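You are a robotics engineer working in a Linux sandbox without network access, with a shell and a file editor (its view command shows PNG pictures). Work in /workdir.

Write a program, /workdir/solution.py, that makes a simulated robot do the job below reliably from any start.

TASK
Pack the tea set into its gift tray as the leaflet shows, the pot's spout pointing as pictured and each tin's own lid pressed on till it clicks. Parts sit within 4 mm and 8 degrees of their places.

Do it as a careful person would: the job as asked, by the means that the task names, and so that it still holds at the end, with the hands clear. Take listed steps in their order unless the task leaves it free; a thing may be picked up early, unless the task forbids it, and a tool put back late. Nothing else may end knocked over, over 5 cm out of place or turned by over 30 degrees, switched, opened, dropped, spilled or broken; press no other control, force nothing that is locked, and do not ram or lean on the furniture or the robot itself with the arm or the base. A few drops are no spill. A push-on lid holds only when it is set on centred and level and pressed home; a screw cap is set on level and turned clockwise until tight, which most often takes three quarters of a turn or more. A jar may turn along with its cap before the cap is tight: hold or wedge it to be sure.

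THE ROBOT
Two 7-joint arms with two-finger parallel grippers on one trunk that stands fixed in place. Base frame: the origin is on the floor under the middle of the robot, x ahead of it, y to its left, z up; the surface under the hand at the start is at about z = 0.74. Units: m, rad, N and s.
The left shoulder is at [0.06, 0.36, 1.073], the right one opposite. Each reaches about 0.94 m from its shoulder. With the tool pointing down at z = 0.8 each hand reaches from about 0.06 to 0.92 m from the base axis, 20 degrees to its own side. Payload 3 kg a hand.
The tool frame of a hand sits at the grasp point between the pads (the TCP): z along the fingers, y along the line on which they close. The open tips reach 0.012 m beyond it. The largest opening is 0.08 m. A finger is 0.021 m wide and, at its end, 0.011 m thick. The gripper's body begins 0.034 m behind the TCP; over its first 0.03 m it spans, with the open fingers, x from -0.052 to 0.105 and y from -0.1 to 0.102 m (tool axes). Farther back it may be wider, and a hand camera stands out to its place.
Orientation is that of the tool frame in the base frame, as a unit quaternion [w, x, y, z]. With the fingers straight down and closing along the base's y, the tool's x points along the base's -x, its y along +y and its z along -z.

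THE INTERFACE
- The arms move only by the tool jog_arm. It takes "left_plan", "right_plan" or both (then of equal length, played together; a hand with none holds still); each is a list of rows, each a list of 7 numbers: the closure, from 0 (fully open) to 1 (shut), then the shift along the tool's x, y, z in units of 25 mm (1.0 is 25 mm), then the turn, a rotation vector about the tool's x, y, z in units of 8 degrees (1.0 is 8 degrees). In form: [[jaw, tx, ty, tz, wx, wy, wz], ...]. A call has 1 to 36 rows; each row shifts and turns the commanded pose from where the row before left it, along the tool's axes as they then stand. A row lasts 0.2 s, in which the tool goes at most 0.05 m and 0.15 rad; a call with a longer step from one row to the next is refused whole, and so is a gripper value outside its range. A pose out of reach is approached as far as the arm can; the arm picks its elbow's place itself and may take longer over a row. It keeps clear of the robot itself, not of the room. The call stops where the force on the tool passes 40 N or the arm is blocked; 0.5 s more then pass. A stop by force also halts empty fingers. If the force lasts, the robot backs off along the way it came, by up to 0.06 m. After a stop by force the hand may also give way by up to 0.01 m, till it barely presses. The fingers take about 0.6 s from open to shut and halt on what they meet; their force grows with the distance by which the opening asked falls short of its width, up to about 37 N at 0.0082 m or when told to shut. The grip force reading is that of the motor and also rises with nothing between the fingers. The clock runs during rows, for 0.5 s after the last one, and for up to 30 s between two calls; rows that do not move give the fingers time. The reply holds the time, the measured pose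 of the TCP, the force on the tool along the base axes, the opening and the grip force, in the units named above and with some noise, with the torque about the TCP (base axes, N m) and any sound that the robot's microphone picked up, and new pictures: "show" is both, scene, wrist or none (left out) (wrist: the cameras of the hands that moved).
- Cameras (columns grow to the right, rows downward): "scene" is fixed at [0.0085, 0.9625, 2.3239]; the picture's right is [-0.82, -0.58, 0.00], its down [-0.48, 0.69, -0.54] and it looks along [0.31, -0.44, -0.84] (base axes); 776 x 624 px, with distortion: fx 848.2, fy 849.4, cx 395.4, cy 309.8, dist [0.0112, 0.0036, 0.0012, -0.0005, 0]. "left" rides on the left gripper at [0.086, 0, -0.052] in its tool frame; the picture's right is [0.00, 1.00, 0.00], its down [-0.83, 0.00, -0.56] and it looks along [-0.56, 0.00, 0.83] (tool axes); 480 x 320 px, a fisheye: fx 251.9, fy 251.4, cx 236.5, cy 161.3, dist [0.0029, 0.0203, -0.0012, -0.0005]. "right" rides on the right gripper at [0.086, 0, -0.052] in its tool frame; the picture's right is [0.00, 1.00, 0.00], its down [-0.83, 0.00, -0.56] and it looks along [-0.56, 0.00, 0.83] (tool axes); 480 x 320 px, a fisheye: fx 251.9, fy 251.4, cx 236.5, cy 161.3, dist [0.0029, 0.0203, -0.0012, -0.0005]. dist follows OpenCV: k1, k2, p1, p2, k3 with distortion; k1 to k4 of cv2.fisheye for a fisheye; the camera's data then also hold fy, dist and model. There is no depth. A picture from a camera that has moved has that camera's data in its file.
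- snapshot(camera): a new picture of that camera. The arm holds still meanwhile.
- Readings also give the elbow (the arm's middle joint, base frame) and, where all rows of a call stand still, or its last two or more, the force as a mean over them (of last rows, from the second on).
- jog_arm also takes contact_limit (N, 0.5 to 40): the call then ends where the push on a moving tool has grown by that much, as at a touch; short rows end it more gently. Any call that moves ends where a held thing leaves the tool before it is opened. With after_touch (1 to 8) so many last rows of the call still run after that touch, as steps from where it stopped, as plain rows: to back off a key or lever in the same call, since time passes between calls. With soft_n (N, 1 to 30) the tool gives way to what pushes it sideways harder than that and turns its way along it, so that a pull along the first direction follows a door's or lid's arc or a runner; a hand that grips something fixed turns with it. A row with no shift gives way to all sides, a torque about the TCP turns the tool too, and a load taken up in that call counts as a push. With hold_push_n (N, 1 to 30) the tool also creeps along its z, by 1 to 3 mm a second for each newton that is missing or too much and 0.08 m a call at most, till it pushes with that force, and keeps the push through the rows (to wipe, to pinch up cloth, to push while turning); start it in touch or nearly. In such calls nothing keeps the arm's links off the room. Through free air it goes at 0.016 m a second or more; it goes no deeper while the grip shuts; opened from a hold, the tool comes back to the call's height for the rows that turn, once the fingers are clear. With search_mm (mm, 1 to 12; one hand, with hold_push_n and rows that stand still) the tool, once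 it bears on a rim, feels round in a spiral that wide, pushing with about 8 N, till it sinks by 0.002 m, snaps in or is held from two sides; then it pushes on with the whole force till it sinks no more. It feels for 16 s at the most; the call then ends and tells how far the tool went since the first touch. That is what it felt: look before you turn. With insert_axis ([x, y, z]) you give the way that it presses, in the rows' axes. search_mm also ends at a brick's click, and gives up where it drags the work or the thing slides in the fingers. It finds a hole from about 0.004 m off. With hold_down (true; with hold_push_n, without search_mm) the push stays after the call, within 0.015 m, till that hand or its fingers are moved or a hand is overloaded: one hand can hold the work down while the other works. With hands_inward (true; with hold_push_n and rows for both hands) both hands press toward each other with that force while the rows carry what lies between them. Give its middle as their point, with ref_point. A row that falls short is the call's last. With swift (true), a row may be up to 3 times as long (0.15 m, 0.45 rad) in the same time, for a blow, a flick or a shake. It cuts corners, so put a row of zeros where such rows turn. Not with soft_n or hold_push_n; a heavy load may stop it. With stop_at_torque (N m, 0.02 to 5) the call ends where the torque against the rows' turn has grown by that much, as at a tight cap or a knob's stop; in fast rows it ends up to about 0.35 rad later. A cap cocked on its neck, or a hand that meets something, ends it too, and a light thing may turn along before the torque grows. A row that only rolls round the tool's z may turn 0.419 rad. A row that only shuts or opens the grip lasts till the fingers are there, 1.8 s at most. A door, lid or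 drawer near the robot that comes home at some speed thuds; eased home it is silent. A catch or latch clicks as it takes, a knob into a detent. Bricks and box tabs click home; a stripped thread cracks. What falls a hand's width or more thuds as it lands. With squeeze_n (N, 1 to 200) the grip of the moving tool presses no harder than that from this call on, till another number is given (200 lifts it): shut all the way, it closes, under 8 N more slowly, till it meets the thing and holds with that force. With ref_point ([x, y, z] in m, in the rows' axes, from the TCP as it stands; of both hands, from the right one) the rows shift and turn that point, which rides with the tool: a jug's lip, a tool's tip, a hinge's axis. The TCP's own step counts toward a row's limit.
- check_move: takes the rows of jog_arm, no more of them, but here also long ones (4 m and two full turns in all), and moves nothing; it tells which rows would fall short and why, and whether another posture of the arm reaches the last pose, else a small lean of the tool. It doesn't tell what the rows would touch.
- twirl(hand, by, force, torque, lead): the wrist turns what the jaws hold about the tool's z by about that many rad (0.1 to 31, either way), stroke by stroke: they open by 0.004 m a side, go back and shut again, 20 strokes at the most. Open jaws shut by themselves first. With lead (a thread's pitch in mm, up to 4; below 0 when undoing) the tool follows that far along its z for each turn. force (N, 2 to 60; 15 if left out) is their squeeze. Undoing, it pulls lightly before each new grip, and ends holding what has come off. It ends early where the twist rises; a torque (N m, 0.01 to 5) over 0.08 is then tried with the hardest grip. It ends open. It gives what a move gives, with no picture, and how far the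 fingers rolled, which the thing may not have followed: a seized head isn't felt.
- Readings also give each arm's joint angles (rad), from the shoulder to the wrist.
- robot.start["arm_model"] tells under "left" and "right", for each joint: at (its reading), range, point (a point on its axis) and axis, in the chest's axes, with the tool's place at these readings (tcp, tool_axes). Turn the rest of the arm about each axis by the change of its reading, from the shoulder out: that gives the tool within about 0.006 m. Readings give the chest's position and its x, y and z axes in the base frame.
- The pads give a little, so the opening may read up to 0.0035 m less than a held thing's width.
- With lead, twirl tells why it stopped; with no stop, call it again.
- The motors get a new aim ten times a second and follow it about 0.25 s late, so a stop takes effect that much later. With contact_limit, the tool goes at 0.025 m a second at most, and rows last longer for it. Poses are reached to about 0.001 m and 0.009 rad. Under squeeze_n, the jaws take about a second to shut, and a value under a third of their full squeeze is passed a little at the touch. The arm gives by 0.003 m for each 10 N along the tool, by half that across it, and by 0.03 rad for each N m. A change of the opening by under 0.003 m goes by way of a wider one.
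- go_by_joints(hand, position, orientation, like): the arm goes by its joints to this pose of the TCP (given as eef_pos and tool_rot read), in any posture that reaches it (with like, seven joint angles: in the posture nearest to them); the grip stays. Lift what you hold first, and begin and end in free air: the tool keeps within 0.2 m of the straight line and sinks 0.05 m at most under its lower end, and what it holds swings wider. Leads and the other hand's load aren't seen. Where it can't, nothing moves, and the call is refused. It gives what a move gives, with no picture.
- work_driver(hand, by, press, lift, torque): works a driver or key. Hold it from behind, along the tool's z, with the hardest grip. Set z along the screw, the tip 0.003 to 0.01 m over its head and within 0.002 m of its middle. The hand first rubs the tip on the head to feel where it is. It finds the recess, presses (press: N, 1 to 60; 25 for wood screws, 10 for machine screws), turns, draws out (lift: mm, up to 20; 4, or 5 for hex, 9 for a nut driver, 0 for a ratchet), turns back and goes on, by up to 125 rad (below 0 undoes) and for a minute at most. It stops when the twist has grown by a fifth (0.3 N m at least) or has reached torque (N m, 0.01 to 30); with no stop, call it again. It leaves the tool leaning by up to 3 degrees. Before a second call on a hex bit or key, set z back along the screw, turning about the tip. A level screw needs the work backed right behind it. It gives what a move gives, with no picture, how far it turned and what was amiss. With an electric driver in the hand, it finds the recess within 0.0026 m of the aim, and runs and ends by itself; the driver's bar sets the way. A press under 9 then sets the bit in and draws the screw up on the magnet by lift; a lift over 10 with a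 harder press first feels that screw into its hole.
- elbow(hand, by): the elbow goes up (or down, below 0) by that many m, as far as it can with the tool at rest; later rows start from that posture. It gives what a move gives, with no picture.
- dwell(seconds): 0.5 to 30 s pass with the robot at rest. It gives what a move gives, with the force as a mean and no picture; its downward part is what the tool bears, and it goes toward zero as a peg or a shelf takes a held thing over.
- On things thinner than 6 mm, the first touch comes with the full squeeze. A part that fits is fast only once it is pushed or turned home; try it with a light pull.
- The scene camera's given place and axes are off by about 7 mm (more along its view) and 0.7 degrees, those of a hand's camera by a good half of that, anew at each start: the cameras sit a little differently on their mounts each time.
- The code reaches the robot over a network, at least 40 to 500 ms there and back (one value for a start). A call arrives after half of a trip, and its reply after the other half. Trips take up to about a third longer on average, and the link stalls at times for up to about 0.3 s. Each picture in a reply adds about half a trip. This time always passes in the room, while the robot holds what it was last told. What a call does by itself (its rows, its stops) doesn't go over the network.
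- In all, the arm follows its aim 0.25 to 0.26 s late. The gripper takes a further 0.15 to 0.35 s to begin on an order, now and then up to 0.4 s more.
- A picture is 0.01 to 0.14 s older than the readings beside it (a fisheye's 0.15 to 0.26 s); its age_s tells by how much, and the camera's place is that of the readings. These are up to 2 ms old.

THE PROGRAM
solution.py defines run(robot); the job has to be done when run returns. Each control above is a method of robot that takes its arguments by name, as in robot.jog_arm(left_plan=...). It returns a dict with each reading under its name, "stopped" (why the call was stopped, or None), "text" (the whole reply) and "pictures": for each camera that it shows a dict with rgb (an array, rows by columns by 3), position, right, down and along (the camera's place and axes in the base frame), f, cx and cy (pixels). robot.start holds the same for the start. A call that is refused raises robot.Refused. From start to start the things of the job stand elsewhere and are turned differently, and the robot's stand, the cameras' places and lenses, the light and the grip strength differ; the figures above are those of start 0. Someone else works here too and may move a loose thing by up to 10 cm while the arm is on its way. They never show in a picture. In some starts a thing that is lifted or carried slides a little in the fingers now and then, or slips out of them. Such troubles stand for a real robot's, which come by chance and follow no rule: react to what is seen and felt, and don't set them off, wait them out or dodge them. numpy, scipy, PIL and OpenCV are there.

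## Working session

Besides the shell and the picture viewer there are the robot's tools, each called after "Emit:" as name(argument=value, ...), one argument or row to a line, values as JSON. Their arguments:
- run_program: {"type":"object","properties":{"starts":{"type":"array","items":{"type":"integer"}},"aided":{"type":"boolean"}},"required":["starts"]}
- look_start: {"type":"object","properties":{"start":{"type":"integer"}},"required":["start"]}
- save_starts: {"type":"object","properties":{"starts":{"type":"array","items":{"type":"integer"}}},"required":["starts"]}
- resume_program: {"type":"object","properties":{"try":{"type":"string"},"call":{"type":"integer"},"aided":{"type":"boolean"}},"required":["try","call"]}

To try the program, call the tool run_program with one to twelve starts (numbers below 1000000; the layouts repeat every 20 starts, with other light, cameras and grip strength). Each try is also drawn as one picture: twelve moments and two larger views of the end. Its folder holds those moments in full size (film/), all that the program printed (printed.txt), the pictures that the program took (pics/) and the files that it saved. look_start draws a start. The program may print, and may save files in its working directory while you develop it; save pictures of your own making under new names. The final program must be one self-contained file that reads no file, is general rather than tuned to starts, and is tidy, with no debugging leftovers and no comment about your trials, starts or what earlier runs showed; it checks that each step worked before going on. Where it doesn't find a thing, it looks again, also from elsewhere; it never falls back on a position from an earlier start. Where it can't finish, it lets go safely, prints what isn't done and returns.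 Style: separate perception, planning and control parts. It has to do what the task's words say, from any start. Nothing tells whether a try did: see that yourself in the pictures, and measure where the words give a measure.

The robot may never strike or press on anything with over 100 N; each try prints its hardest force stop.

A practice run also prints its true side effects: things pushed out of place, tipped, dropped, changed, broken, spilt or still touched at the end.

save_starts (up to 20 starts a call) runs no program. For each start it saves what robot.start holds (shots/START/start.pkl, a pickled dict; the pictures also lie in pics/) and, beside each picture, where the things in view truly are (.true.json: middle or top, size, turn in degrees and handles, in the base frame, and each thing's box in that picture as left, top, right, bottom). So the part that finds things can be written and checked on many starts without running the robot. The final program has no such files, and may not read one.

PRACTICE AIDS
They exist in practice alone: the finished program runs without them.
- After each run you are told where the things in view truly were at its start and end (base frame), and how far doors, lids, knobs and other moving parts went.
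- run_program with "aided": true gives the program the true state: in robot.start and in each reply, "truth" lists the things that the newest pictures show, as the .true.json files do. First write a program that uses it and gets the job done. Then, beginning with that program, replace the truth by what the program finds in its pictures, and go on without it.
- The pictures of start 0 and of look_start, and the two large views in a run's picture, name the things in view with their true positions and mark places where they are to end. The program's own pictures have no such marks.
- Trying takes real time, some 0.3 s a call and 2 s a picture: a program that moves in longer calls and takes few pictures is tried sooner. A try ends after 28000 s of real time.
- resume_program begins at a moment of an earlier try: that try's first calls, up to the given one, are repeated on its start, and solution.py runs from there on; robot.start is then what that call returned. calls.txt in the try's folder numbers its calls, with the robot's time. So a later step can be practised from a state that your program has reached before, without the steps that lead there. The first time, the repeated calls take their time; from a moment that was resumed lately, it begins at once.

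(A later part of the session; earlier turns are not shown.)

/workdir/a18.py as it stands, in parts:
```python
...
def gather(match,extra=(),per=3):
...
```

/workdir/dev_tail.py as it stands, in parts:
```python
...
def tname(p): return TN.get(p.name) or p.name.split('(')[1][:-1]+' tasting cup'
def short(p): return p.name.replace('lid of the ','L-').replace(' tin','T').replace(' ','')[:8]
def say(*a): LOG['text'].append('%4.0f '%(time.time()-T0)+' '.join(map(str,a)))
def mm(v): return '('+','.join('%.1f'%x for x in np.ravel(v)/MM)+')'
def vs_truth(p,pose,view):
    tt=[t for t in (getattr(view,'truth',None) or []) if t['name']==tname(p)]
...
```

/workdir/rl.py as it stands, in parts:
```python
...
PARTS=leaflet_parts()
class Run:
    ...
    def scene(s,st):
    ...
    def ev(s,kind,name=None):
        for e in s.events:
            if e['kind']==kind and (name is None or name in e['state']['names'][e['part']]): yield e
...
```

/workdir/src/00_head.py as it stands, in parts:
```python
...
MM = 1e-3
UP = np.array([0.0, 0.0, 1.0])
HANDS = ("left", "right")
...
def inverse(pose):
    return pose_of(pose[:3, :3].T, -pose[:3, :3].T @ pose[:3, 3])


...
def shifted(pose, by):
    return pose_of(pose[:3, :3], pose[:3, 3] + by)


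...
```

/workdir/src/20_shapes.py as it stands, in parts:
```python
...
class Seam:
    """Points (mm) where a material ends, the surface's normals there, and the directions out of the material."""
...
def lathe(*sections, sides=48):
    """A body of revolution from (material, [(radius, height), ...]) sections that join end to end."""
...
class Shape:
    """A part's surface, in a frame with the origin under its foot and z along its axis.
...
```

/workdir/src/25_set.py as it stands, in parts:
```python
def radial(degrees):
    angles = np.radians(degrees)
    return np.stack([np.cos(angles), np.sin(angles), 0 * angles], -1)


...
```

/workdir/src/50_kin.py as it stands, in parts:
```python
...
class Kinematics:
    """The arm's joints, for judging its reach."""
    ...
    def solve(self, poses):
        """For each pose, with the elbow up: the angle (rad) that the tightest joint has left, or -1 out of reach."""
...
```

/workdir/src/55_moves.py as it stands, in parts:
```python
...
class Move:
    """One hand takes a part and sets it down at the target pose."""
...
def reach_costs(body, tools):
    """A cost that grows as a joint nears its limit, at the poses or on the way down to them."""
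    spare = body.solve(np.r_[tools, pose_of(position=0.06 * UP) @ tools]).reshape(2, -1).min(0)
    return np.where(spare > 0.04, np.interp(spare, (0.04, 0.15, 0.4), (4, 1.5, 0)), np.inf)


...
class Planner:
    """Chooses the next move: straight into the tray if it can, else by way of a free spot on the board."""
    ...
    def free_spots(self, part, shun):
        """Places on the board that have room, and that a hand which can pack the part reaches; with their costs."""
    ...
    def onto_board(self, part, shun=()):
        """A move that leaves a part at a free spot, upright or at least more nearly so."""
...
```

```bash
cd /workdir && cat > a24.py <<'E'
from rl import *
r=Run('012_start117')
e=[e for e in r.ev('held') if e['views'][0]==96][0]
sc=r.scene(e['state']); p=sc.parts[e['part']]; tool=r.L['views'][96]['pose']; held=inverse(tool)@e['pose']
print(held.round(4)); 
bodies={h:Kinematics(r.L['start'],h) for h in HANDS}
pl=Planner(sc,bodies); pl.hand='left'; pl.carried=Move(p,'left',held,.0372,(0,0),None,True)
p.pose=shifted(tool,.045*UP)@held
print([(s.round(2),round(c,1)) for s,c in pl.free_spots(p,())])
print(pl.onto_board(p))
print(reach_costs(bodies['left'],shifted(tool,.045*UP)[None]),bodies['left'].solve(shifted(tool,.045*UP)[None]),bodies['left'].solve(shifted(tool,.105*UP)[None]))
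E
python a24.py; cat src/50_kin.py
```

```text
[[-0.77  0.64  0.    0.  ]
 [ 0.64  0.77 -0.02 -0.  ]
 [-0.02 -0.01 -1.    0.01]
 [ 0.    0.    0.    1.  ]]
[(array([ 0.5 , -0.02,  0.75]), np.float64(0.7)), (array([ 0.47, -0.02,  0.75]), np.float64(0.7)), (array([ 0.43, -0.02,  0.75]), np.float64(0.8)), (array([ 0.5 , -0.05,  0.75]), np.float64(0.8)), (array([ 0.47, -0.05,  0.75]), np.float64(0.8)), (array([ 0.39, -0.02,  0.75]), np.float64(0.9)), (array([ 0.43, -0.05,  0.75]), np.float64(0.9)), (array([ 0.51, -0.09,  0.75]), np.float64(0.9)), (array([0.68, 0.28, 0.75]), np.float64(0.9)), (array([ 0.39, -0.05,  0.75]), np.float64(0.9)), (array([ 0.47, -0.09,  0.75]), np.float64(0.9)), (array([ 0.44, -0.09,  0.75]), np.float64(1.0)), (array([ 0.49, -0.12,  0.75]), np.float64(1.0)), (array([ 0.4 , -0.09,  0.75]), np.float64(1.0)), (array([ 0.46, -0.12,  0.75]), np.float64(1.0)), (array([ 0.42, -0.12,  0.75]), np.float64(1.1)), (array([0.68, 0.38, 0.75]), np.float64(1.1)), (array([0.68, 0.19, 0.75]), np.float64(1.2)), (array([0.68, 0.33, 0.75]), np.float64(1.2)), (array([0.67, 0.23, 0.75]), np.float64(1.2))]
None
[0.] [0.59] [0.74]

# ======================================================================================
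# Planning: reach
# ======================================================================================

DOWN = np.diag([-1.0, 1.0, -1.0])  # fingers down, closing along y, the camera on the robot's side


def attitude(heading, pitch=0.0):
    """The tool's axes at that heading; a positive pitch raises the camera's side of the hand."""
    return turn("z", heading) @ turn("y", pitch) @ DOWN


def lean_of(pose):
    """The rotation vector by which the tool leans from straight down."""
    return Rotation.from_matrix(swing(-UP, pose[:3, 2])).as_rotvec()


def wrist_of(poses):
    return poses[..., :3, 3] - 0.21 * poses[..., :3, 2]


class Kinematics:
    """The arm's joints, for judging its reach."""

    STRETCHED = 0.47  # the elbow's angle when the arm is straight
    KEEP_OFF = 0.31  # the least distance of the wrist from the column under either shoulder

    def __init__(self, start, hand):
        model = start["arm_model"][hand]
        chest = pose_of(np.array(start["chest axes"], float).T, start["chest position"])
        self.side = 1 if hand == "left" else -1
        self.zero = np.array(model["at"])
        self.limits = np.array(model["range"]).T
        self.points = apply(chest, np.array(model["point"]))
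        self.axes = unit(np.array(model["axis"]) @ chest[:3, :3].T)
        self.tool = chest @ pose_of(Rotation.from_matrix(np.array(model["tool_axes"]).T).as_matrix(), model["tcp"])
        self.shoulder, self.other_shoulder = self.points[0], self.points[0] * (1, -1, 1)
        self.rest = pose_of(attitude(30 * self.side), self.shoulder + (0.26, 0.34 * self.side, 0.03))

    def bearing(self, points):
        return heading_of(points - self.shoulder)

    def roll(self, poses):
        """The hand's heading apart from its lean, unwound to lie within the travel of the last joint."""
        middle = self.bearing(poses[..., :3, 3]) - 45 * self.side
        heading = np.degrees(np.arctan2(-poses[..., 1, 0] - poses[..., 0, 1], poses[..., 1, 1] - poses[..., 0, 0]))
        return middle + wrapped(heading - middle)

    def glide(self, start, goal, fine=False):
        """Poses from start to goal, straight but for skirting the shoulders, rolling the way the last joint allows."""
        lean0, lean1, roll0, roll1 = lean_of(start), lean_of(goal), self.roll(start), self.roll(goal)
        degrees = max(abs(roll1 - roll0), np.degrees(np.linalg.norm(lean1 - lean0)))
        distance = np.linalg.norm((goal - start)[:3, 3])
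        count = 1 + int(degrees / 8 + distance / 0.015 if fine else max(degrees / 36, distance / 0.18))
        poses = np.array([pose_of(Rotation.from_rotvec(lean0 + t * (lean1 - lean0)).as_matrix()
                                  @ attitude(roll0 + t * (roll1 - roll0)), start[:3, 3] + t * (goal - start)[:3, 3])
                          for t in np.arange(1, count + 1) / count])
        for shoulder in (self.shoulder, self.other_shoulder):
            away = (wrist_of(poses[:-1]) - shoulder) * (1, 1, 0)
            lacking = self.KEEP_OFF + 0.025 - np.linalg.norm(away, axis=1, keepdims=True)
            poses[:-1, :3, 3] += unit(away) * np.clip(lacking, 0, None) * (distance > 0.1)
        return list(poses)

    def forward(self, joints):
        """For rows of joint angles: the tool's axes and place, and each joint's axis and a point on it."""
        rotation, shift = np.tile(np.eye(3), (len(joints), 1, 1)), np.zeros((len(joints), 3))
        axes, points = [], []
        for axis, point, angle in zip(self.axes, self.points, (joints - self.zero).T[..., None, None]):
            axes.append(rotation @ axis)
            points.append(rotation @ point + shift)
            cross = np.array([[0, -axis[2], axis[1]], [axis[2], 0, -axis[0]], [-axis[1], axis[0], 0]])
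            rotation = rotation @ (np.eye(3) + np.sin(angle) * cross + (1 - np.cos(angle)) * (cross @ cross))
            shift = points[-1] - rotation @ point
        return rotation @ self.tool[:3, :3], rotation @ self.tool[:3, 3] + shift, np.stack(axes, 1), np.stack(points, 1)

    def plain_posture(self, poses):
        """Rough joint angles for poses, with the elbow up and in line with the hand."""
        bearing = np.radians(self.bearing(poses[:, :3, 3]))
        joints = np.tile([0, 0.4, 0, 1.9, 0, 0.85, 0], (len(poses), 1))
        joints[:, 0] = -self.side * bearing
        joints[:, 6] = self.side * (np.radians(self.roll(poses)) - bearing)
        return joints

    def solve(self, poses):
        """For each pose, with the elbow up: the angle (rad) that the tightest joint has left, or -1 out of reach."""
        poses = np.asarray(poses)
        joints = self.plain_posture(poses)
        ease = np.array([1, 1, 0.4, 1, 1, 1, 1])
        left = np.arange(len(poses))
        for _ in range(25):
            rotations, places, axes, points = self.forward(joints[left])
            spin = np.cross(rotations, poses[left, :3, :3], axis=1).sum(-1) / 2
            miss = np.c_[poses[left, :3, 3] - places, 0.3 * spin]
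            columns = np.dstack([np.cross(axes, places[:, None] - points), 0.3 * axes]) * ease[:, None]
            gram = columns.transpose(0, 2, 1) @ columns + 2e-4 * np.eye(6)
            step = (columns @ np.linalg.solve(gram, miss[..., None]))[..., 0] * ease
            joints[left] += step / np.maximum(1, abs(step).max(1, keepdims=True) / 0.35)
            joints[:, 3] = np.maximum(joints[:, 3], self.STRETCHED)
            left = left[np.linalg.norm(miss, axis=1) > 2 * MM]
            if not len(left):
                break
        spare = np.minimum(joints - self.limits[0], self.limits[1] - joints)
        spare[:, 3] = np.minimum(spare[:, 3], joints[:, 3] - self.STRETCHED)
        spare[:, 5] = np.minimum(spare[:, 5], joints[:, 5])
        spare[left] = -1.0
        room = np.linalg.norm((wrist_of(poses) - self.other_shoulder)[:, :2], axis=1) - self.KEEP_OFF
        return np.minimum(spare.min(1), 3 * room)

    def reaches(self, point):
        """Whether the hand gets to a point with its fingers down."""
        return self.solve([pose_of(attitude(self.bearing(point)), point)])[0] > 0.1
```

```bash
cd /workdir && grep -A14 "advance L-pot" runs/012_start110/dev.txt | grep -v " track v\|review [jgbrct]" | cut -c1-170 | head -50; ls runs/012_start110; grep "L-pot" runs/012_start110/dev.txt | tail -8| cut -c1-170
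```

```text
 658 == advance L-pot
 675    review L-pot v37 0.74 moved (-0.4,1.5,3.0) tilt 0 err(0.0,-0.1,3.3) tilt 0/0
 677    move L-pot left final from [ 0.62 -0.18] pitch 0>0 head -100>-99 w 11.1 gaps (7.0,7.0)
 689    refit L-pot v39 0.66 moved (-0.1,0.2,0.0) tilt 0 err(-0.1,0.1,1.6) tilt 0/0
 694    feel touched False miss (-0.2,1.0,0.2) F [-0.1, -0.1, -0.7]
 699    grip w 10.8 f 12.4
 714    held L-pot v40 0.62 moved (-0.9,-4.0,-4.7) tilt 3 err(-0.7,-2.9,-3.2) tilt 3/1
 714    refit pot v40 0.69 moved (-0.3,-0.9,0.0) tilt 0 err(-0.6,-0.6,0.1) tilt 0/0 yaw 1
 723    feel touched True miss (-0.7,-0.2,7.4) F [0.1, 0.0, 0.4]
 733    refit L-pot v41 0.51 moved (0.3,-0.5,0.4) tilt 1 err(0.0,-2.3,-2.3) tilt 1/13
 733    seated L-pot True (0.4,-0.2,-0.5) tilt 1.1 yaw 0.0
 733 == advance jug
 751    review scoop v42 0.85 moved (0.3,-0.6,1.6) tilt 0 err(1.4,-0.3,-0.4) tilt 0/0 yaw 1
calls.txt
dev.txt
film
film.png
log.pkl
pics
printed.txt
sheet0.png
sheet1.png
sheet2.png
solution.py
 733    refit L-pot v41 0.51 moved (0.3,-0.5,0.4) tilt 1 err(0.0,-2.3,-2.3) tilt 1/13
 733    seated L-pot True (0.4,-0.2,-0.5) tilt 1.1 yaw 0.0
2538    seated L-pot True (-1.0,0.3,-2.0) tilt 1.1 yaw 0.0
2538    review L-pot v164 0.61 moved (-0.3,0.6,0.4) tilt 1 err(-1.6,-1.1,-1.5) tilt 1/12
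2538    pot 0.62 L-pot 0.61 jug 0.53 redT 0.58 greenT 0.71 blackT 0.63 scoop 0.78 tortoise 0.56 cup1(gre 0.66 cup2(whi 0.73 cup3(blu 0.70 cup4(blu 0.75! cup5(whi 0.70 cup
2666    seated L-pot True (-1.1,0.3,-2.0) tilt 1.1 yaw 0.0
2666    review L-pot v175 0.61 moved (-0.0,-0.0,-0.1) tilt 1 err(-1.4,-1.1,-1.6) tilt 1/12
2667    pot 0.63 L-pot 0.61 jug 0.55 redT 0.62 greenT 0.66 blackT 0.61 scoop 0.77 tortoise 0.56 cup1(gre 0.68 cup2(whi 0.73 cup3(blu 0.71 cup4(blu 0.74 cup5(whi 0.71 cup6
```

```bash
cd /workdir && time python a18.py tinlid
```

```text
0 score 0.770 [(0.0, 11.2), (17.2, 11.2), (17.2, 0.0), (18.6, 0.0), (18.6, 11.6), (17.5, 12.7), (0.0, 12.7)]
1 score 0.841 [(0.0, 11.2), (17.2, 11.2), (17.2, 0.0), (18.2, -1.4), (18.6, 11.6), (17.8, 12.4), (0.0, 12.7)]
2 score 0.862 [(0.0, 11.2), (17.2, 11.2), (17.2, 0.0), (18.1, -1.5), (18.6, 11.7), (17.7, 12.5), (-0.0, 12.7)]
3 score 0.865 [(0.0, 11.2), (17.2, 11.2), (17.2, 0.0), (18.2, -1.5), (18.6, 11.7), (17.7, 12.5), (0.0, 12.7)]
4 score 0.863 [(0.0, 11.2), (17.2, 11.2), (17.2, 0.0), (18.2, -1.5), (18.6, 11.7), (17.7, 12.5), (0.0, 12.7)]
5 score 0.866 [(0.0, 11.2), (17.2, 11.2), (17.2, 0.0), (18.2, -1.4), (18.6, 11.7), (17.6, 12.5), (0.0, 12.7)]
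held 12 [ 0.02 -0.31 -0.11] [0.52 0.46 0.26]
refit 23 [0.24 0.11 0.05] [0.7  0.66 0.22]
real	0m25.747s
user	0m24.873s
sys	0m1.205s
```

```bash
cd /workdir && cat > a25.py <<'E'
from a18 import *
for col in('green','red'):
  data=gather(lambda n:n=='lid of the %s tin'%col)
  print(data[0]['t'])
  make=lambda p:Shape([lathe((col,[tuple(x) for x in p]))],grips=[(19,9)])
  for kind in('held','refit'):
    print(col,kind)
    try: solve([dict(D) for D in data if D['kind']==kind],make,[(0, 11.2), (17.2, 11.2), (17.2, 0), (18.6, 0), (18.6, 11.6), (17.5, 12.7), (0, 12.7)],[(0,0),(0,1),(1,0),(1,1),(2,0),(2,1),(6,0),(6,1)],4)
    except Exception as e: print(e)
E
python a25.py 2>&1 | grep -v "^[012] score\|Warn\|ret = \|arrmean\|nan"; grep -h -B6 -A14 "SETBACK Slipped" runs/012_start1{10,15,18}/dev.txt | grep -v " track v\| seated" | cut -c1-175
```

```text
  E=np.array([(apply(D['pose'],sh.centre)-D['t']['centre'])/MM for D in data if D['kind']==kind]); print(kind,len(E),E.mean(0),E.std(0))
{'name': 'green tin lid', 'centre': [0.543, -0.42, 0.753], 'size': [0.038, 0.038, 0.014], 'yaw': 130.0, 'tilt': 21, 'foot_top_z': [0.737, 0.77]}
green held
3 score 0.832 [(0.0, 11.2), (17.2, 11.2), (17.2, 0.0), (18.5, -1.3), (18.4, 11.5), (17.5, 12.3), (0.0, 12.7)]
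held 12 [ 0.09 -0.22 -0.06] [0.49 0.37 0.26]
green refit
3 score 0.869 [(0.0, 11.2), (17.2, 11.2), (17.2, 0.0), (18.1, -1.4), (18.6, 11.9), (17.6, 12.9), (-0.0, 12.7)]
refit 23 [ 0.21  0.14 -0.  ] [0.71 0.68 0.22]
{'name': 'red tin lid', 'centre': [0.663, -0.359, 0.759], 'size': [0.038, 0.038, 0.014], 'yaw': 146.0, 'tilt': 0, 'foot_top_z': [0.752, 0.766]}
red held
3 score 0.706 [(0.0, 11.2), (17.2, 11.2), (17.2, -0.0), (18.7, -0.7), (18.6, 11.6), (17.5, 12.7), (0.0, 12.7)]
held 13 [-0.17 -0.26 -0.02] [0.49 0.44 0.19]
red refit
3 score 0.880 [(0.0, 11.2), (17.2, 11.2), (17.2, 0.0), (17.9, -1.2), (18.7, 11.7), (17.8, 12.7), (0.0, 12.7)]
refit 24 [ 0.13  0.08 -0.01] [0.48 0.64 0.21]
1773    review scoop v103 0.88 moved (0.5,0.7,-0.9) tilt 0 err(0.0,-0.4,0.1) tilt 0/0 yaw 0
1774    move scoop right final from [ 0.55 -0.06] pitch 0>0 head 90>90 w 25.8 gaps (7.0,4.0)
1783    refit scoop v105 0.73 moved (-0.1,0.3,-0.1) tilt 0 err(-0.0,-0.0,0.5) tilt 0/0 yaw 0
1786    feel touched False miss (-0.7,-0.1,1.4) F [0.2, -0.2, 0.0]
1790    grip w 25.6 f 14.5
1795    reply {} stopped in row 11 (right hand): the held thing left the tool; the commanded pose is now the measured one heard None F [-1.5, 0.5, 0.1] at (539.4,86.9,812.4) w
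1795    SETBACK Slipped stopped in row 11 (right hand): the held thing left the tool
1799 == look_around [0.54 0.08 0.85]
1813    review redT v106 0.59 moved (-0.5,0.9,-1.3) tilt 1 err(-1.0,-1.8,4.3) tilt 1/0 yaw 4
1813    review greenT v106 0.78 moved (2.3,-1.0,-1.8) tilt 1 err(0.1,-0.9,2.6) tilt 1/0 yaw 2
1813    review blackT v106 0.58 moved (2.3,-2.1,-0.7) tilt 1 err(0.2,-1.6,2.1) tilt 1/0 yaw 2
1814 == advance scoop
1832    review scoop v108 0.86 moved (-1.0,1.1,1.8) tilt 0 err(-0.4,-0.7,0.6) tilt 0/0 yaw 0
1832    move scoop right final from [ 0.54 -0.04] pitch -0>0 head 90>90 w 25.8 gaps (7.0,5.0)
1841    refit scoop v110 0.75 moved (-0.1,0.3,-0.1) tilt 0 err(-0.6,-0.5,0.9) tilt 0/0 yaw 0
1844    feel touched False miss (-0.1,1.0,-0.5) F [-0.4, 0.3, -0.3]
1847    grip w 25.3 f 14.5
--
2210    review cup3(blu v134 0.87 moved (0.4,-1.0,0.3) tilt 0 err(1.1,0.1,0.5) tilt 0/0
2211    move cup3(blu left final from [0.65 0.47] pitch -0>0 head -110>-109 w 46.6 gaps (7.0,7.0)
2222    refit cup3(blu v136 0.76 moved (-0.7,-0.2,0.0) tilt 0 err(0.3,-0.0,0.1) tilt 0/0
2224    feel touched False miss (0.7,0.2,-0.5) F [-0.2, 0.5, 0.0]
2227    grip w 44.8 f 14.0
2231    reply {} stopped in row 7 (left hand): the held thing left the tool; the commanded pose is now the measured one heard None F [-0.7, 0.2, 0.0] at (643.9,470.3,840.9) w 
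2231    SETBACK Slipped stopped in row 7 (left hand): the held thing left the tool
2235 == look_around [0.65 0.47 0.88]
2246 == advance cup3(blu
2258    review cup3(blu v139 0.88 moved (-0.2,-0.3,0.3) tilt 0 err(0.5,0.1,0.6) tilt 0/0
2258    move cup3(blu left final from [0.65 0.47] pitch -0>0 head -110>-109 w 46.6 gaps (7.0,7.0)
2267    refit cup3(blu v141 0.79 moved (-0.5,0.1,0.0) tilt 0 err(0.0,0.1,0.1) tilt 0/0
2270    feel touched False miss (-0.7,-0.1,0.0) F [0.3, 0.2, 0.1]
2273    grip w 44.1 f 14.6
2289    held cup3(blu v142 0.42 moved (-0.4,-0.5,-0.0) tilt 1 err(0.4,0.3,0.5) tilt 1/0
2300    feel touched True miss (0.9,0.3,8.2) F [-0.1, -0.2, 0.0]
2309    refit cup3(blu v143 0.60 moved (0.0,-0.4,-0.4) tilt 1 err(-0.4,-0.4,-0.1) tilt 1/0
2309 == advance cup4(blu
--
 677    move L-pot left final from [ 0.51 -0.21] pitch 0>0 head -50>-50 w 11.2 gaps (7.0,7.0)
 684    TRUTH moved red tin lid [ 0.446 -0.186  0.759] [0.437, -0.214, 0.759]
 688    refit L-pot v35 0.66 moved (0.1,-0.0,0.0) tilt 0 err(-0.7,-0.0,1.0) tilt 0/0
 692    feel touched False miss (0.4,0.2,0.1) F [0.3, -0.3, -0.3]
 697    grip w 11.2 f 14.7
 710    reply {} stopped in row 16 (left hand): the held thing left the tool; the commanded pose is now the measured one heard None F [0.9, 0.9, 0.5] at (554.3,-26.0,843.1) w 
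 710    SETBACK Slipped stopped in row 16 (left hand): the held thing left the tool
 716 == look_around [ 0.55 -0.03  0.88]
 740    elbow right 0.13>0.05 [-0.4  0.6  1.   2.  -0.4  1.1  0.8] [-0.   0.4  0.5  2.  -0.1  1.   0.6]
 760    examine L-pot v38 [ 0.53 -0.04] 0.53 tilt 124 err(3.6,0.6,-1.7) tilt 124/117
 796    examine L-pot v40 [0.63 0.16] 0.41 tilt 165 err(83.8,214.4,11.7) tilt 165/117
 796 == advance L-pot
 823    elbow right 0.12>0.07 [-0.2  0.5  0.8  2.2 -0.6  0.7  1.2] [-0.   0.4  0.6  2.2 -0.4  0.6  1.1]
 837    review L-pot v42 0.54 moved (0.3,-0.1,-0.0) tilt 125 err(3.9,0.5,-1.7) tilt 125/117
 842    move L-pot right SPOT [ 0.72 -0.31] from [ 0.52 -0.05] pitch -5>60 head -0>-72 w 37.8 gaps (7.0,7.0)
 849    elbow right 0.12>0.03 [-0.3  0.6  0.9  2.2 -0.7  0.7 -0.3] [ 0.3  0.4  0.3  2.2 -0.2  0.6 -0.7]
 860    refit L-pot v44 0.50 moved (-0.6,0.5,-0.5) tilt 122 err(3.2,1.0,-2.2) tilt 122/117
 865    feel touched False miss (0.4,-0.5,-1.2) F [-0.3, -0.5, 0.0]
 869    grip w 37.7 f 14.0
--
2240    review cup5(whi v136 0.81 moved (0.0,1.1,0.2) tilt 0 err(-0.1,-0.1,1.2) tilt 0/0
2241    move cup5(whi left final from [0.3  0.55] pitch 10>10 head 40>60 w 46.6 gaps (7.0,7.0)
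2248    refit cup5(whi v138 0.76 moved (0.0,0.1,0.1) tilt 0 err(-0.0,-0.0,-0.0) tilt 0/0
2251    feel touched False miss (0.1,0.9,0.7) F [0.4, -0.5, 0.8]
2254    grip w 44.9 f 15.5
2258    reply {} stopped in row 11 (left hand): the held thing left the tool; the commanded pose is now the measured one heard None F [-0.9, -0.6, 1.2] at (338.7,475.1,835.9) 
2258    SETBACK Slipped stopped in row 11 (left hand): the held thing left the tool
2261 == look_around [0.34 0.48 0.88]
2269    review cup1(gre v139 0.79 moved (1.0,3.3,0.4) tilt 0 err(1.3,0.2,-0.8) tilt 0/0
2283    examine cup2(whi v141 [0.46 0.6 ] 0.00  
2298    examine cup2(whi v143 [0.27 0.57] 0.81 tilt 67 err(0.1,-0.5,2.0) tilt 67/65
2298 == advance cup5(whi
2312    review cup5(whi v145 0.80 moved (0.2,0.2,-0.2) tilt 67 err(0.3,-0.3,1.8) tilt 67/65
2313    move cup5(whi left final from [0.27 0.57] pitch 57>-10 head 149>120 w 46.6 gaps (7.0,7.0)
2324    refit cup5(whi v147 0.47 moved (0.1,-0.1,0.4) tilt 67 err(0.4,-0.5,2.1) tilt 67/65
2327    feel touched False miss (-0.1,0.1,0.6) F [0.7, -0.1, -0.3]
2331    grip w 45.8 f 13.1
2360    held cup5(whi v148 0.44 moved (-0.4,0.3,-0.2) tilt 1 err(1.2,-2.6,0.4) tilt 1/2
2368    feel touched True miss (0.6,0.2,8.6) F [0.1, 0.4, 0.3]
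--
2393    review cup6(gre v150 0.54 moved (-0.8,-0.4,1.1) tilt 0 err(0.6,0.4,-0.9) tilt 0/0
2394    move cup6(gre left final from [0.66 0.57] pitch -0>0 head -110>-110 w 46.6 gaps (7.0,7.0)
2403    refit cup6(gre v152 0.32 moved (-0.3,-0.5,-0.0) tilt 0 err(0.3,-0.1,-0.2) tilt 0/0
2406    feel touched False miss (-0.4,-0.5,-1.0) F [-0.2, -0.4, 0.5]
2408    grip w 45.3 f 13.0
2411    reply {} stopped in row 7 (left hand): the held thing left the tool; the commanded pose is now the measured one heard None F [-0.6, 0.3, 1.2] at (657.5,571.3,830.8) w 
2411    SETBACK Slipped stopped in row 7 (left hand): the held thing left the tool
2414 == look_around [0.66 0.57 0.87]
2425 == advance cup6(gre
2438    review cup6(gre v155 0.52 moved (-0.0,-0.1,-0.1) tilt 0 err(1.2,0.4,-0.7) tilt 0/0
2440    move cup6(gre left final from [0.66 0.57] pitch -0>0 head -100>-100 w 46.6 gaps (7.0,7.0)
2449    refit cup6(gre v157 0.33 moved (-0.2,-0.3,-0.0) tilt 0 err(1.0,0.1,-0.3) tilt 0/0
2452    feel touched False miss (-1.0,-0.0,0.1) F [0.4, -0.9, -0.1]
2455    grip w 46.0 f 12.8
2471    held cup6(gre v158 0.49 moved (0.2,0.4,-0.3) tilt 1 err(0.4,0.8,-0.1) tilt 1/0
2478    feel touched True miss (-1.2,-1.0,8.0) F [-0.8, -0.7, -0.1]
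2486    refit cup6(gre v159 0.63 moved (0.3,-1.3,-0.4) tilt 0 err(0.7,-1.2,-0.7) tilt 0/0
2486 == check
```

```bash
cd /workdir && cat > a26.py <<'E'
from a18 import *
w=sys.argv[1]
if w=='size':
    r=Run('012_start119'); seen={}
    for V in r.L['views']:
        for t in V['truth'] or []:
            if t['tilt']==0: seen.setdefault(t['name'],set()).add((tuple(t['size']),tuple(t['foot_top_z'])))
    for p in PARTS: print(p.name,np.ptp(p.shape.points,axis=0)/MM,sorted(seen.get(tname(p),[]),key=lambda x:x[1][0])[-2:])
if w=='tin':
  for col in('green','red'):
    data=gather(lambda n:n=='%s tin'%col)
    def make(p):
        p=[tuple(x) for x in p]; body=lathe((col,p[:5]),('steel',p[5:]))
        x,y,z=np.moveaxis(body.points,-1,0); body.materials[(abs(y)>abs(x)*1.1)&(z>13)&(z<31.5)]="steel"
        ring=radial(np.arange(0,360,5))
        return Shape([body],grips=[(19,9)],seams=[Seam(p[4][0]*ring+p[4][1]*UP,ring+UP,np.tile(UP,(len(ring),1)),col)])
    solve(data,make,[(0,0),(17.7,0),(18.4,.7),(18.4,35),(16.9,35.01),(16.9,42.6),(15.9,44),(0,44)],[(0,0),(0,1),(1,1),(7,0),(7,1)],5)
if w=='cup':
  for col,n_ in(('blue','blue'),('celadon','green'),('white','white')):
    data=gather(lambda n:'(%s)'%n_ in n)
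    make=lambda p:Shape([lathe((col,[tuple(x) for x in p]))],grips=[(19,9)])
    solve(data,make,[(0, 0), (11.2, 0), (11.5, 3), (15.3, 7), (18.9, 13), (21.3, 22), (22, 26), (23.3, 31.5),(22.7, 32.8), (21, 32.8), (19.9, 31.6), (18.5, 22), (16.5, 13), (11, 6), (0, 4.5)],[(0,0),(0,1),(1,1),(14,0),(14,1)]+[(i,1) for i in(2,3,4,5,6,11,12,13)],4)
E
python a26.py size; (python a26.py tin 2>&1 | grep -v "^[0123] score" > /tmp/t1 & python a26.py cup 2>&1 | grep -v "^[012] score" > /tmp/t2; wait); cat /tmp/t1 /tmp/t2
```

```text
pot [95.62 54.6  42.4 ] [((0.1, 0.057, 0.043), (0.752, 0.795)), ((0.1, 0.057, 0.043), (0.782, 0.826))]
lid of the pot [38.2 38.2 24.8] [((0.039, 0.039, 0.025), (0.752, 0.777))]
jug [47.1 45.8 51.7] [((0.047, 0.045, 0.052), (0.759, 0.811)), ((0.047, 0.045, 0.052), (0.782, 0.834))]
red tin [36.8 36.8 44. ] [((0.038, 0.038, 0.045), (0.759, 0.804)), ((0.038, 0.038, 0.045), (0.782, 0.827))]
green tin [36.8 36.8 44. ] [((0.038, 0.038, 0.045), (0.752, 0.797)), ((0.038, 0.038, 0.045), (0.759, 0.804))]
black tin [36.8 36.8 44. ] [((0.038, 0.038, 0.045), (0.759, 0.804)), ((0.038, 0.038, 0.045), (0.782, 0.828))]
lid of the red tin [37.2 37.2 12.7] [((0.038, 0.038, 0.014), (0.795, 0.809)), ((0.038, 0.038, 0.014), (0.817, 0.831))]
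lid of the green tin [37.2 37.2 12.7] [((0.038, 0.038, 0.014), (0.752, 0.766)), ((0.038, 0.038, 0.014), (0.795, 0.809))]
lid of the black tin [37.2 37.2 12.7] [((0.038, 0.038, 0.014), (0.795, 0.809))]
scoop [108.   25.8  12.6] [((0.11, 0.026, 0.014), (0.752, 0.766)), ((0.11, 0.026, 0.014), (0.765, 0.779))]
tortoise [36.4  37.78 31.7 ] [((0.038, 0.04, 0.032), (0.752, 0.784)), ((0.038, 0.04, 0.032), (0.759, 0.791))]
cup 1 (green) [46.6 46.6 32.8] [((0.047, 0.045, 0.033), (0.781, 0.815)), ((0.047, 0.045, 0.033), (0.783, 0.817))]
cup 2 (white) [46.6 46.6 32.8] [((0.047, 0.045, 0.033), (0.759, 0.792)), ((0.047, 0.045, 0.033), (0.782, 0.816))]
cup 3 (blue) [46.6 46.6 32.8] [((0.047, 0.045, 0.033), (0.759, 0.792)), ((0.047, 0.045, 0.033), (0.781, 0.815))]
cup 4 (blue) [46.6 46.6 32.8] [((0.047, 0.045, 0.033), (0.759, 0.792)), ((0.047, 0.045, 0.033), (0.781, 0.815))]
cup 5 (white) [46.6 46.6 32.8] [((0.047, 0.045, 0.033), (0.759, 0.792)), ((0.047, 0.045, 0.033), (0.782, 0.816))]
cup 6 (green) [46.6 46.6 32.8] [((0.047, 0.045, 0.033), (0.781, 0.815)), ((0.047, 0.045, 0.033), (0.783, 0.817))]
4 score 0.695 [(0.0, -0.0), (17.5, 0.0), (18.0, 0.5), (18.5, 34.9), (16.8, 35.3), (16.6, 42.6), (16.4, 43.7), (0.0, 44.0)]
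held 18 [-0.02  0.03 -0.27] [0.41 0.54 0.23]
refit 33 [0.29 0.13 0.15] [0.41 0.47 0.18]
4 score 0.665 [(0.0, -0.0), (17.7, 0.0), (18.6, 1.7), (18.8, 34.4), (16.7, 35.1), (16.8, 42.8), (16.2, 44.0), (0.0, 44.0)]
held 16 [ 0.04 -0.07 -0.13] [0.68 0.85 0.29]
refit 28 [0.16 0.05 0.08] [0.45 0.42 0.25]
3 score 0.743 [(-0.0, -0.0), (11.0, 0.0), (12.2, 3.0), (15.1, 7.0), (18.7, 13.0), (20.8, 22.0), (21.7, 26.0), (23.1, 31.2), (23.1, 32.2), (20.7, 32.9), (19.8, 31.2), (17.8, 22.0), (16.5, 13.0), (11.0, 6.0), (0.0, 4.5)]
held 12 [ 0.03  0.28 -0.11] [0.3  0.43 0.21]
refit 26 [0.32 0.17 0.07] [0.59 0.72 0.22]
3 score 0.740 [(0.0, -0.0), (11.4, 0.0), (12.3, 3.0), (15.4, 7.0), (19.0, 13.0), (20.8, 22.0), (21.6, 26.0), (23.1, 30.8), (23.2, 31.9), (20.5, 32.6), (20.2, 31.3), (18.3, 22.0), (16.5, 13.0), (11.0, 6.0), (0.0, 4.5)]
held 12 [ 0.32  0.23 -0.11] [0.4  0.56 0.29]
refit 24 [0.02 0.12 0.03] [0.47 0.66 0.16]
3 score 0.730 [(0.0, -0.0), (11.3, -0.0), (12.9, 3.0), (15.4, 7.0), (19.1, 13.0), (21.1, 22.0), (21.8, 26.0), (23.2, 30.9), (23.1, 32.6), (20.7, 33.3), (19.8, 31.5), (17.9, 22.0), (16.5, 13.0), (11.0, 6.0), (0.0, 4.5)]
held 12 [ 0.13 -0.07 -0.24] [0.42 0.5  0.28]
refit 28 [0.16 0.02 0.1 ] [0.66 0.5  0.17]
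```

```bash
cd /workdir && grep -h -B3 "no longer where" runs/012_*/dev.txt | grep "refit\|TRUTH" | cut -c1-150; echo; grep -H "TRUTH moved" runs/01[12]_*/dev.txt | cut -c6-150 | head -40; grep -h "left the tool" runs/011*/dev.txt | cut -c1-200
```

```text
1382    refit L-pot v82 0.26 moved (-0.8,-0.7,-0.7) tilt 138 err(-3.4,-4.3,-0.1) tilt 138/135
2438    refit L-blackT v152 0.23 moved (0.3,-0.0,0.0) tilt 0 
1179    refit blackT v66 0.28 moved (-0.0,0.0,0.3) tilt 89 err(0.4,-1.1,0.1) tilt 89/90 yaw 2
1230    refit blackT v69 0.26 moved (-0.1,0.1,0.3) tilt 88 err(0.6,-1.1,-0.3) tilt 88/90 yaw 6
1279    refit blackT v72 0.24 moved (0.5,0.2,-0.4) tilt 84 err(1.0,-0.9,-0.9) tilt 84/90 yaw 13
1315    refit blackT v75 0.28 moved (-0.2,0.2,0.5) tilt 89 err(0.3,-1.0,0.1) tilt 89/90 yaw 2
1357    refit blackT v78 0.24 moved (0.5,0.0,-0.2) tilt 83 err(1.1,-1.0,-0.6) tilt 83/90 yaw 14
1403    refit blackT v81 0.26 moved (-0.0,0.1,0.4) tilt 89 err(0.4,-1.2,0.1) tilt 89/90 yaw 5
1447    refit blackT v84 0.27 moved (-0.1,-0.1,0.2) tilt 89 err(0.4,-1.1,-0.0) tilt 89/90 yaw 4
1489    refit blackT v87 0.29 moved (-0.2,0.1,0.4) tilt 89 err(0.4,-1.1,0.1) tilt 89/90 yaw 2
1534    refit blackT v90 0.27 moved (-0.1,0.0,0.5) tilt 89 err(0.3,-1.2,0.2) tilt 89/90 yaw 3
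1571    refit blackT v93 0.27 moved (0.0,-0.0,0.3) tilt 89 err(0.4,-1.2,0.1) tilt 89/90 yaw 3
2578    refit L-blackT v169 0.17 moved (0.1,-0.2,0.0) tilt 0 
1906    refit L-blackT v95 0.28 moved (0.2,-0.2,0.1) tilt 0 
1242    refit greenT v71 0.29 moved (-0.2,-0.2,0.2) tilt 90 err(0.0,0.8,-0.3) tilt 90/90 yaw 0
2059    refit redT v101 0.28 moved (0.5,0.7,-0.2) tilt 178 err(1.5,1.6,0.6) tilt 178/0 yaw -0
2118    refit redT v104 0.21 moved (0.4,-0.1,0.0) tilt 178 err(1.0,0.5,0.8) tilt 178/0 yaw 0
2167    refit redT v107 0.22 moved (-1.3,-0.6,-0.0) tilt 179 err(-0.6,0.2,0.8) tilt 179/0 yaw -1
2221    refit redT v110 0.13 moved (0.1,0.0,-0.0) tilt 177 err(-0.2,-0.6,0.8) tilt 177/0 yaw -2
2260    refit redT v113 0.21 moved (-0.1,-0.5,-1.4) tilt 178 err(-0.7,-1.0,-1.8) tilt 178/0 yaw -2

011_start0/dev.txt: 323    TRUTH moved cream sharing jug [0.749 0.534 0.766] [0.809, 0.513, 0.766]
011_start3/dev.txt:2336    TRUTH moved red tin lid [0.458 0.015 0.802] [0.458, 0.013, 0.861]
011_start3/dev.txt:2340    TRUTH moved red tin lid [0.458 0.013 0.861] [0.458, 0.014, 0.824]
011_start3/dev.txt:2345    TRUTH moved red tin lid [0.458 0.014 0.825] [0.459, 0.014, 0.816]
011_start3/dev.txt:2349    TRUTH moved red tin lid [0.459 0.014 0.816] [0.458, 0.014, 0.802]
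011_start5/dev.txt:1037    TRUTH moved red tin lid [0.51  0.213 0.802] [0.508, 0.214, 0.859]
011_start5/dev.txt:1041    TRUTH moved red tin lid [0.508 0.214 0.859] [0.509, 0.213, 0.824]
011_start5/dev.txt:1047    TRUTH moved red tin lid [0.509 0.213 0.824] [0.51, 0.214, 0.816]
011_start5/dev.txt:1054    TRUTH moved red tin lid [0.51  0.215 0.813] [0.51, 0.214, 0.823]
011_start5/dev.txt:1060    TRUTH moved red tin lid [0.51  0.214 0.823] [0.51, 0.214, 0.815]
011_start5/dev.txt:1066    TRUTH moved red tin lid [0.51  0.214 0.813] [0.508, 0.214, 0.824]
011_start5/dev.txt:1071    TRUTH moved red tin lid [0.508 0.214 0.824] [0.512, 0.216, 0.815]
011_start5/dev.txt:1080    TRUTH moved red tin lid [0.511 0.214 0.814] [0.51, 0.215, 0.823]
011_start5/dev.txt:1085    TRUTH moved red tin lid [0.51  0.215 0.823] [0.51, 0.215, 0.815]
011_start5/dev.txt:1091    TRUTH moved red tin lid [0.51  0.215 0.814] [0.509, 0.214, 0.822]
011_start5/dev.txt:1096    TRUTH moved red tin lid [0.509 0.214 0.822] [0.509, 0.214, 0.815]
011_start5/dev.txt:1103    TRUTH moved red tin lid [0.509 0.214 0.815] [0.509, 0.214, 0.802]
011_start5/dev.txt:1911    TRUTH moved red tin lid [0.507 0.214 0.802] [0.509, 0.213, 0.861]
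011_start5/dev.txt:1914    TRUTH moved red tin lid [0.509 0.213 0.861] [0.507, 0.214, 0.825]
011_start5/dev.txt:1919    TRUTH moved red tin lid [0.507 0.214 0.825] [0.507, 0.213, 0.866]
011_start5/dev.txt:1927    TRUTH moved red tin lid [0.507 0.213 0.866] [0.387, 0.157, 1.093]
011_start5/dev.txt:1935    TRUTH moved red tin lid [0.387 0.156 1.093] [0.383, -0.045, 1.091]
011_start5/dev.txt:1953    TRUTH moved red tin lid [ 0.383 -0.045  1.091] [0.598, 0.005, 0.813]
011_start5/dev.txt:1954    TRUTH moved red tin lid [0.598 0.005 0.813] [0.598, 0.003, 0.807]
011_start5/dev.txt:1960    TRUTH moved red tin lid [0.598 0.003 0.807] [0.598, 0.002, 0.799]
011_start5/dev.txt:2015    TRUTH moved red tin lid [0.597 0.002 0.795] [0.508, 0.213, 0.863]
011_start5/dev.txt:2019    TRUTH moved red tin lid [0.508 0.213 0.863] [0.509, 0.213, 0.825]
011_start5/dev.txt:2025    TRUTH moved red tin lid [0.509 0.213 0.826] [0.509, 0.213, 0.817]
011_start5/dev.txt:2034    TRUTH moved red tin lid [0.509 0.213 0.816] [0.51, 0.213, 0.802]
012_start101/dev.txt: 456    TRUTH moved small green tin [ 0.691 -0.254  0.774] [0.647, -0.208, 0.774]
012_start115/dev.txt: 684    TRUTH moved red tin lid [ 0.446 -0.186  0.759] [0.437, -0.214, 0.759]
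012_start116/dev.txt: 626    TRUTH moved small clay pot [ 0.516 -0.374  0.767] [0.508, -0.375, 0.767]
 424    reply {} stopped in row 14 (left hand): the held thing left the tool; the commanded pose is now the measured one heard None F [0.4, 0.4, 0.1] at (433.0,-96.8,810.8) w 32.6
 424    SETBACK Slipped stopped in row 14 (left hand): the held thing left the tool
1891    reply {} stopped in row 12 (left hand): the held thing left the tool; the commanded pose is now the measured one heard None F [0.3, -0.2, 0.1] at (508.3,386.4,848.6) w 0.0
1891    SETBACK Slipped stopped in row 12 (left hand): the held thing left the tool
```

```bash
cd /workdir && for s in 110 113 117 116; do echo == $s; grep -B22 "SETBACK Setback the [a-z ]*\(tin\|tortoise\) does not go\|SETBACK Bumped the fingers met" runs/012_start$s/dev.txt | grep -v " track v\| seated\|L-\|refit [rgb]" | cut -c1-140 | head -42; done
```

```text
== 110
 896 == advance redT
 928    review redT v51 0.71 moved (-0.0,-0.0,-0.2) tilt 21 err(-0.1,-0.6,0.5) tilt 21/21 yaw -0
 929    move redT right final from [ 0.79 -0.2 ] pitch -11>10 head 179>-147 w 36.8 gaps (7.0,5.0)
 946    feel touched False miss (-0.3,0.3,0.7) F [-0.2, -0.3, -0.3]
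 948    grip w 37.0 f 14.4
 961    held redT v54 0.54 moved (0.8,1.5,-3.7) tilt 1 err(0.0,-0.3,1.5) tilt 1/0 yaw -0
 968    feel touched True miss (0.1,-0.3,21.7) F [-0.2, -0.2, -0.3]
 973    held redT v55 0.59 moved (0.6,0.3,-0.5) tilt 1 err(0.4,-0.5,1.0) tilt 1/1 yaw -1
 982    feel touched True miss (1.3,1.0,20.7) F [0.6, 0.6, 0.1]
 988    held redT v56 0.65 moved (-0.1,-0.0,-0.1) tilt 0 err(1.4,-0.3,1.5) tilt 0/1 yaw -1
 994    feel touched True miss (-0.3,0.1,20.9) F [0.4, 0.3, -0.1]
1000    held redT v57 0.54 moved (0.2,0.0,0.1) tilt 0 err(0.9,-0.0,0.9) tilt 0/1 yaw -1
1007    feel touched True miss (1.0,0.8,20.0) F [1.4, 0.9, -1.3]
1012    held redT v58 0.61 moved (-0.1,-0.0,-0.0) tilt 1 err(1.3,0.1,0.7) tilt 1/2 yaw -1
1018    feel touched True miss (-0.0,1.2,21.2) F [0.3, -0.6, 1.1]
1021    SETBACK Setback the red tin does not go down into its place
== 113
1009 == advance redT
1028    review redT v53 0.61 moved (-1.1,0.1,0.8) tilt 0 err(-0.1,0.4,0.6) tilt 0/0 yaw 1
1029    move redT left final from [0.6  0.09] pitch -0>0 head -42>-130 w 36.8 gaps (7.0,7.0)
1047    feel touched False miss (0.1,-0.3,0.3) F [0.4, 0.2, -1.0]
1051    grip w 37.3 f 12.1
1069    held redT v56 0.53 moved (1.0,0.6,-0.1) tilt 1 err(-0.7,0.4,0.1) tilt 1/0 yaw -2
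1076    feel touched True miss (0.2,-0.6,19.3) F [0.3, 0.6, 0.7]
1084    held redT v57 0.61 moved (0.1,0.1,0.0) tilt 0 err(-0.1,0.1,-1.0) tilt 0/1 yaw -2
1091    feel touched True miss (0.4,-1.4,19.7) F [0.4, -0.1, -0.2]
1098    held redT v58 0.56 moved (-0.1,-0.0,-0.0) tilt 0 err(-0.4,0.3,-1.0) tilt 0/1 yaw -2
1107    feel touched True miss (1.1,-0.6,19.2) F [-0.5, 0.2, 0.0]
1114    held redT v59 0.62 moved (0.0,0.1,0.0) tilt 0 err(-0.3,0.5,0.1) tilt 0/1 yaw -2
1121    feel touched True miss (-0.3,-0.6,19.5) F [0.1, 1.0, 0.8]
1130    held redT v60 0.58 moved (-0.0,0.0,0.0) tilt 0 err(0.0,0.7,-0.1) tilt 0/1 yaw -2
1139    feel touched True miss (0.4,0.1,19.7) F [-0.7, 0.0, 0.5]
1142    SETBACK Setback the red tin does not go down into its place
--
1262 == advance greenT
1293    review greenT v67 0.58 moved (-0.3,-0.1,0.6) tilt 90 err(0.6,-0.3,-0.4) tilt 90/90 yaw 1
1295    move greenT right final from [ 0.7  -0.19] pitch -35>55 head 106>-34 w 36.7 gaps (3.0,3.0)
1310    feel touched False miss (-0.2,-0.1,-0.7) F [0.2, 0.5, 1.0]
1312    grip w 36.4 f 11.2
1316    elbow right 0.13>0.01 [-0.5  1.1  0.8  1.6 -0.3  0.8 -1.6] [ 0.1  0.9  0.1  1.6  0.6  0.9 -2.1]
1339    held greenT v70 0.56 moved (-0.3,-0.2,-1.4) tilt 0 err(-0.6,0.6,0.5) tilt 0/4 yaw -1
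1345    feel touched True miss (0.6,-0.1,20.2) F [-0.5, -0.4, 0.2]
1352    held greenT v71 0.58 moved (-0.1,-0.1,-0.3) tilt 0 err(-0.1,0.5,0.4) tilt 0/4 yaw -0
1360    feel touched True miss (0.2,0.2,20.1) F [-0.1, -0.2, 0.7]
1368    held greenT v72 0.61 moved (0.0,-0.1,-0.0) tilt 0 err(-0.6,0.3,-0.0) tilt 0/4 yaw 0
1381    feel touched True miss (0.5,-0.2,20.4) F [0.3, 0.6, 0.5]
1389    held greenT v73 0.61 moved (0.0,-0.1,-0.0) tilt 1 err(-0.5,0.4,0.8) tilt 1/4 yaw 0
1396    feel touched True miss (-0.2,0.2,19.5) F [0.3, -0.8, 0.0]
1404    held greenT v74 0.61 moved (0.0,-0.0,-0.0) tilt 1 err(-0.9,-0.0,-0.3) tilt 1/4 yaw -0
1415    feel touched True miss (0.4,-0.7,19.2) F [0.4, -0.6, 1.3]
1420    SETBACK Setback the green tin does not go down into its place
== 117
1465 == advance blackT
1487    review blackT v72 0.76 moved (-1.0,0.5,1.0) tilt 0 err(0.3,-0.6,0.9) tilt 0/0 yaw 1
1490    move blackT left final from [0.43 0.02] pitch 0>0 head 0>-80 w 36.8 gaps (7.0,7.0)
1507    feel touched False miss (1.0,-0.3,1.3) F [0.1, -0.1, 0.5]
1513    grip w 37.0 f 14.3
1536    held blackT v75 0.49 moved (-0.7,1.0,-0.1) tilt 1 err(0.5,-0.5,-0.7) tilt 1/0 yaw 3
1546    feel touched True miss (0.2,0.7,19.4) F [-0.5, -1.1, 1.0]
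1553    held blackT v76 0.45 moved (-0.0,0.1,-0.1) tilt 0 err(-0.1,-0.4,-0.8) tilt 0/1 yaw 2
1566    feel touched True miss (-0.3,0.2,19.7) F [-0.8, 0.2, 0.7]
1572    held blackT v77 0.47 moved (0.0,0.0,-0.0) tilt 0 err(0.4,-0.3,-0.5) tilt 0/1 yaw 3
1579    feel touched True miss (0.6,0.0,20.3) F [0.2, -0.3, -0.4]
1586    held blackT v78 0.49 moved (0.0,0.1,0.0) tilt 0 err(-0.2,-0.0,-0.1) tilt 0/1 yaw 3
1593    feel touched True miss (0.6,0.3,19.0) F [-1.0, 0.4, 0.2]
1601    held blackT v79 0.48 moved (-0.0,-0.1,-0.1) tilt 0 err(-0.5,0.0,-0.2) tilt 0/1 yaw 3
1613    feel touched True miss (0.7,0.9,19.7) F [-0.6, -0.2, 0.9]
1618    SETBACK Setback the black tin does not go down into its place
--
1835    feel touched False miss (-0.4,-0.3,-0.7) F [0.6, -0.5, 0.1]
1839    grip w 37.2 f 22.0
1868    feel touched True miss (-0.7,0.6,14.8) F [-1.0, 0.7, 0.1]
1890    feel touched True miss (-0.3,0.5,15.0) F [-1.1, 0.8, 0.6]
1910    feel touched True miss (-0.5,0.3,16.5) F [-0.3, 0.4, 0.2]
1927    feel touched True miss (-0.1,-0.1,15.0) F [0.6, 0.6, -0.3]
1948    feel touched True miss (-0.1,0.9,15.3) F [-0.6, 0.4, -0.2]
1953    SETBACK Setback the lid of the red tin does not go down into its place
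== 116
 318    examine redT v22 [ 0.36 -0.18] 0.00  
 324    examine greenT v22 [ 0.36 -0.18] 0.00  
 333    examine blackT v22 [ 0.35 -0.19] 0.71 tilt 0 err(0.2,0.4,0.2) tilt 0/0 yaw 1
 376    examine redT v24 [ 0.37 -0.27] 0.71 tilt 0 err(0.2,0.5,-0.6) tilt 0/0 yaw -1
 383    examine greenT v24 [ 0.38 -0.27] 0.16 tilt 0 err(-299.9,70.4,14.8) tilt 0/90 yaw 61
 461    examine pot v28 [ 0.52 -0.37] 0.81 tilt 26 err(0.3,0.7,-0.4) tilt 26/26 yaw 1
 501    examine cup3(blu v30 [0.65 0.41] 0.65 tilt 0 err(1.1,-0.2,-1.7) tilt 0/0
 533    examine greenT v32 [ 0.66 -0.33] 0.74 tilt 91 err(0.1,1.0,-0.8) tilt 91/90 yaw 1
 547 == advance pot
 593    review pot v34 0.81 moved (0.2,0.2,0.2) tilt 26 err(0.5,0.9,-0.2) tilt 26/26 yaw 0
 595    move pot right final from [ 0.52 -0.37] pitch -22>5 head 67>-34 w 54.5 gaps (7.0,7.0)
 621    refit pot v36 0.66 moved (0.1,0.3,-0.4) tilt 26 err(0.6,1.2,-0.6) tilt 26/26 yaw 1
 626    TRUTH moved small clay pot [ 0.516 -0.374  0.767] [0.508, -0.375, 0.767]
 626    feel touched True miss (-0.9,-0.1,26.6) F [-0.5, 0.1, -0.7]
 626    SETBACK Bumped the fingers met something on their way down to the pot
--
1622    feel touched False miss (-0.1,0.5,-0.1) F [0.0, 0.0, 0.4]
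1625    grip w 37.1 f 28.5
1648    feel touched True miss (0.2,-0.4,16.6) F [0.0, 0.1, 1.9]
1662    feel touched True miss (0.6,0.2,16.0) F [-1.1, -0.2, -0.3]
1676    feel touched True miss (0.2,-0.1,15.6) F [-0.7, -0.5, 0.6]
1692    feel touched True miss (0.7,0.0,15.0) F [-0.1, -0.1, -0.3]
1705    feel touched True miss (-0.0,0.0,16.6) F [-0.4, 0.2, -0.3]
1709    SETBACK Setback the lid of the red tin does not go down into its place
--
2220 == advance tortoise
2230    untwist left [-2.6  1.1  2.1  2.3 -0.9  1.6  0.3] [-1.  -0.4  0.   2.4  0.   1.1 -0.4]
2251    review tortoise v126 0.68 moved (-1.1,-0.4,-1.2) tilt 0 err(0.0,-0.2,-0.5) tilt 0/0 yaw 1
2251    move tortoise right final from [0.55 0.14] pitch 0>0 head 44>161 w 32.0 gaps (7.0,7.0)
2262    refit tortoise v128 0.61 moved (-0.4,-0.4,-0.1) tilt 0 err(-0.4,-0.7,0.7) tilt 0/0 yaw 1
2268    feel touched False miss (0.6,0.3,-0.2) F [-0.2, -0.5, -0.2]
2272    grip w 25.6 f 14.7
2290    held tortoise v129 0.40 moved (1.2,-0.7,-0.3) tilt 1 err(1.7,0.7,0.6) tilt 1/0 yaw 1
2300    feel touched True miss (-0.9,-0.6,19.8) F [-0.6, 0.2, 0.2]
2306    held tortoise v130 0.42 moved (0.1,-0.2,-0.1) tilt 1 err(1.7,-0.4,0.3) tilt 1/3 yaw 0
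2314    feel touched True miss (0.1,-0.1,19.5) F [0.0, -0.4, -0.1]
2319    held tortoise v131 0.38 moved (-0.5,0.1,-0.1) tilt 1 err(1.3,-0.6,-0.3) tilt 1/6 yaw 1
2325    feel touched True miss (-0.2,0.3,20.0) F [-0.3, 0.2, -0.9]
2330    held tortoise v132 0.37 moved (-0.6,0.2,-0.3) tilt 1 err(1.1,-0.0,0.4) tilt 1/6 yaw 2
2334    feel touched True miss (0.2,-0.2,19.5) F [0.3, -0.6, 0.3]
2338    held tortoise v133 0.39 moved (-0.2,0.1,-0.4) tilt 1 err(0.4,0.7,0.1) tilt 1/7 yaw 2
2343    feel touched True miss (0.5,-0.0,17.7) F [1.3, 0.8, 0.9]
```

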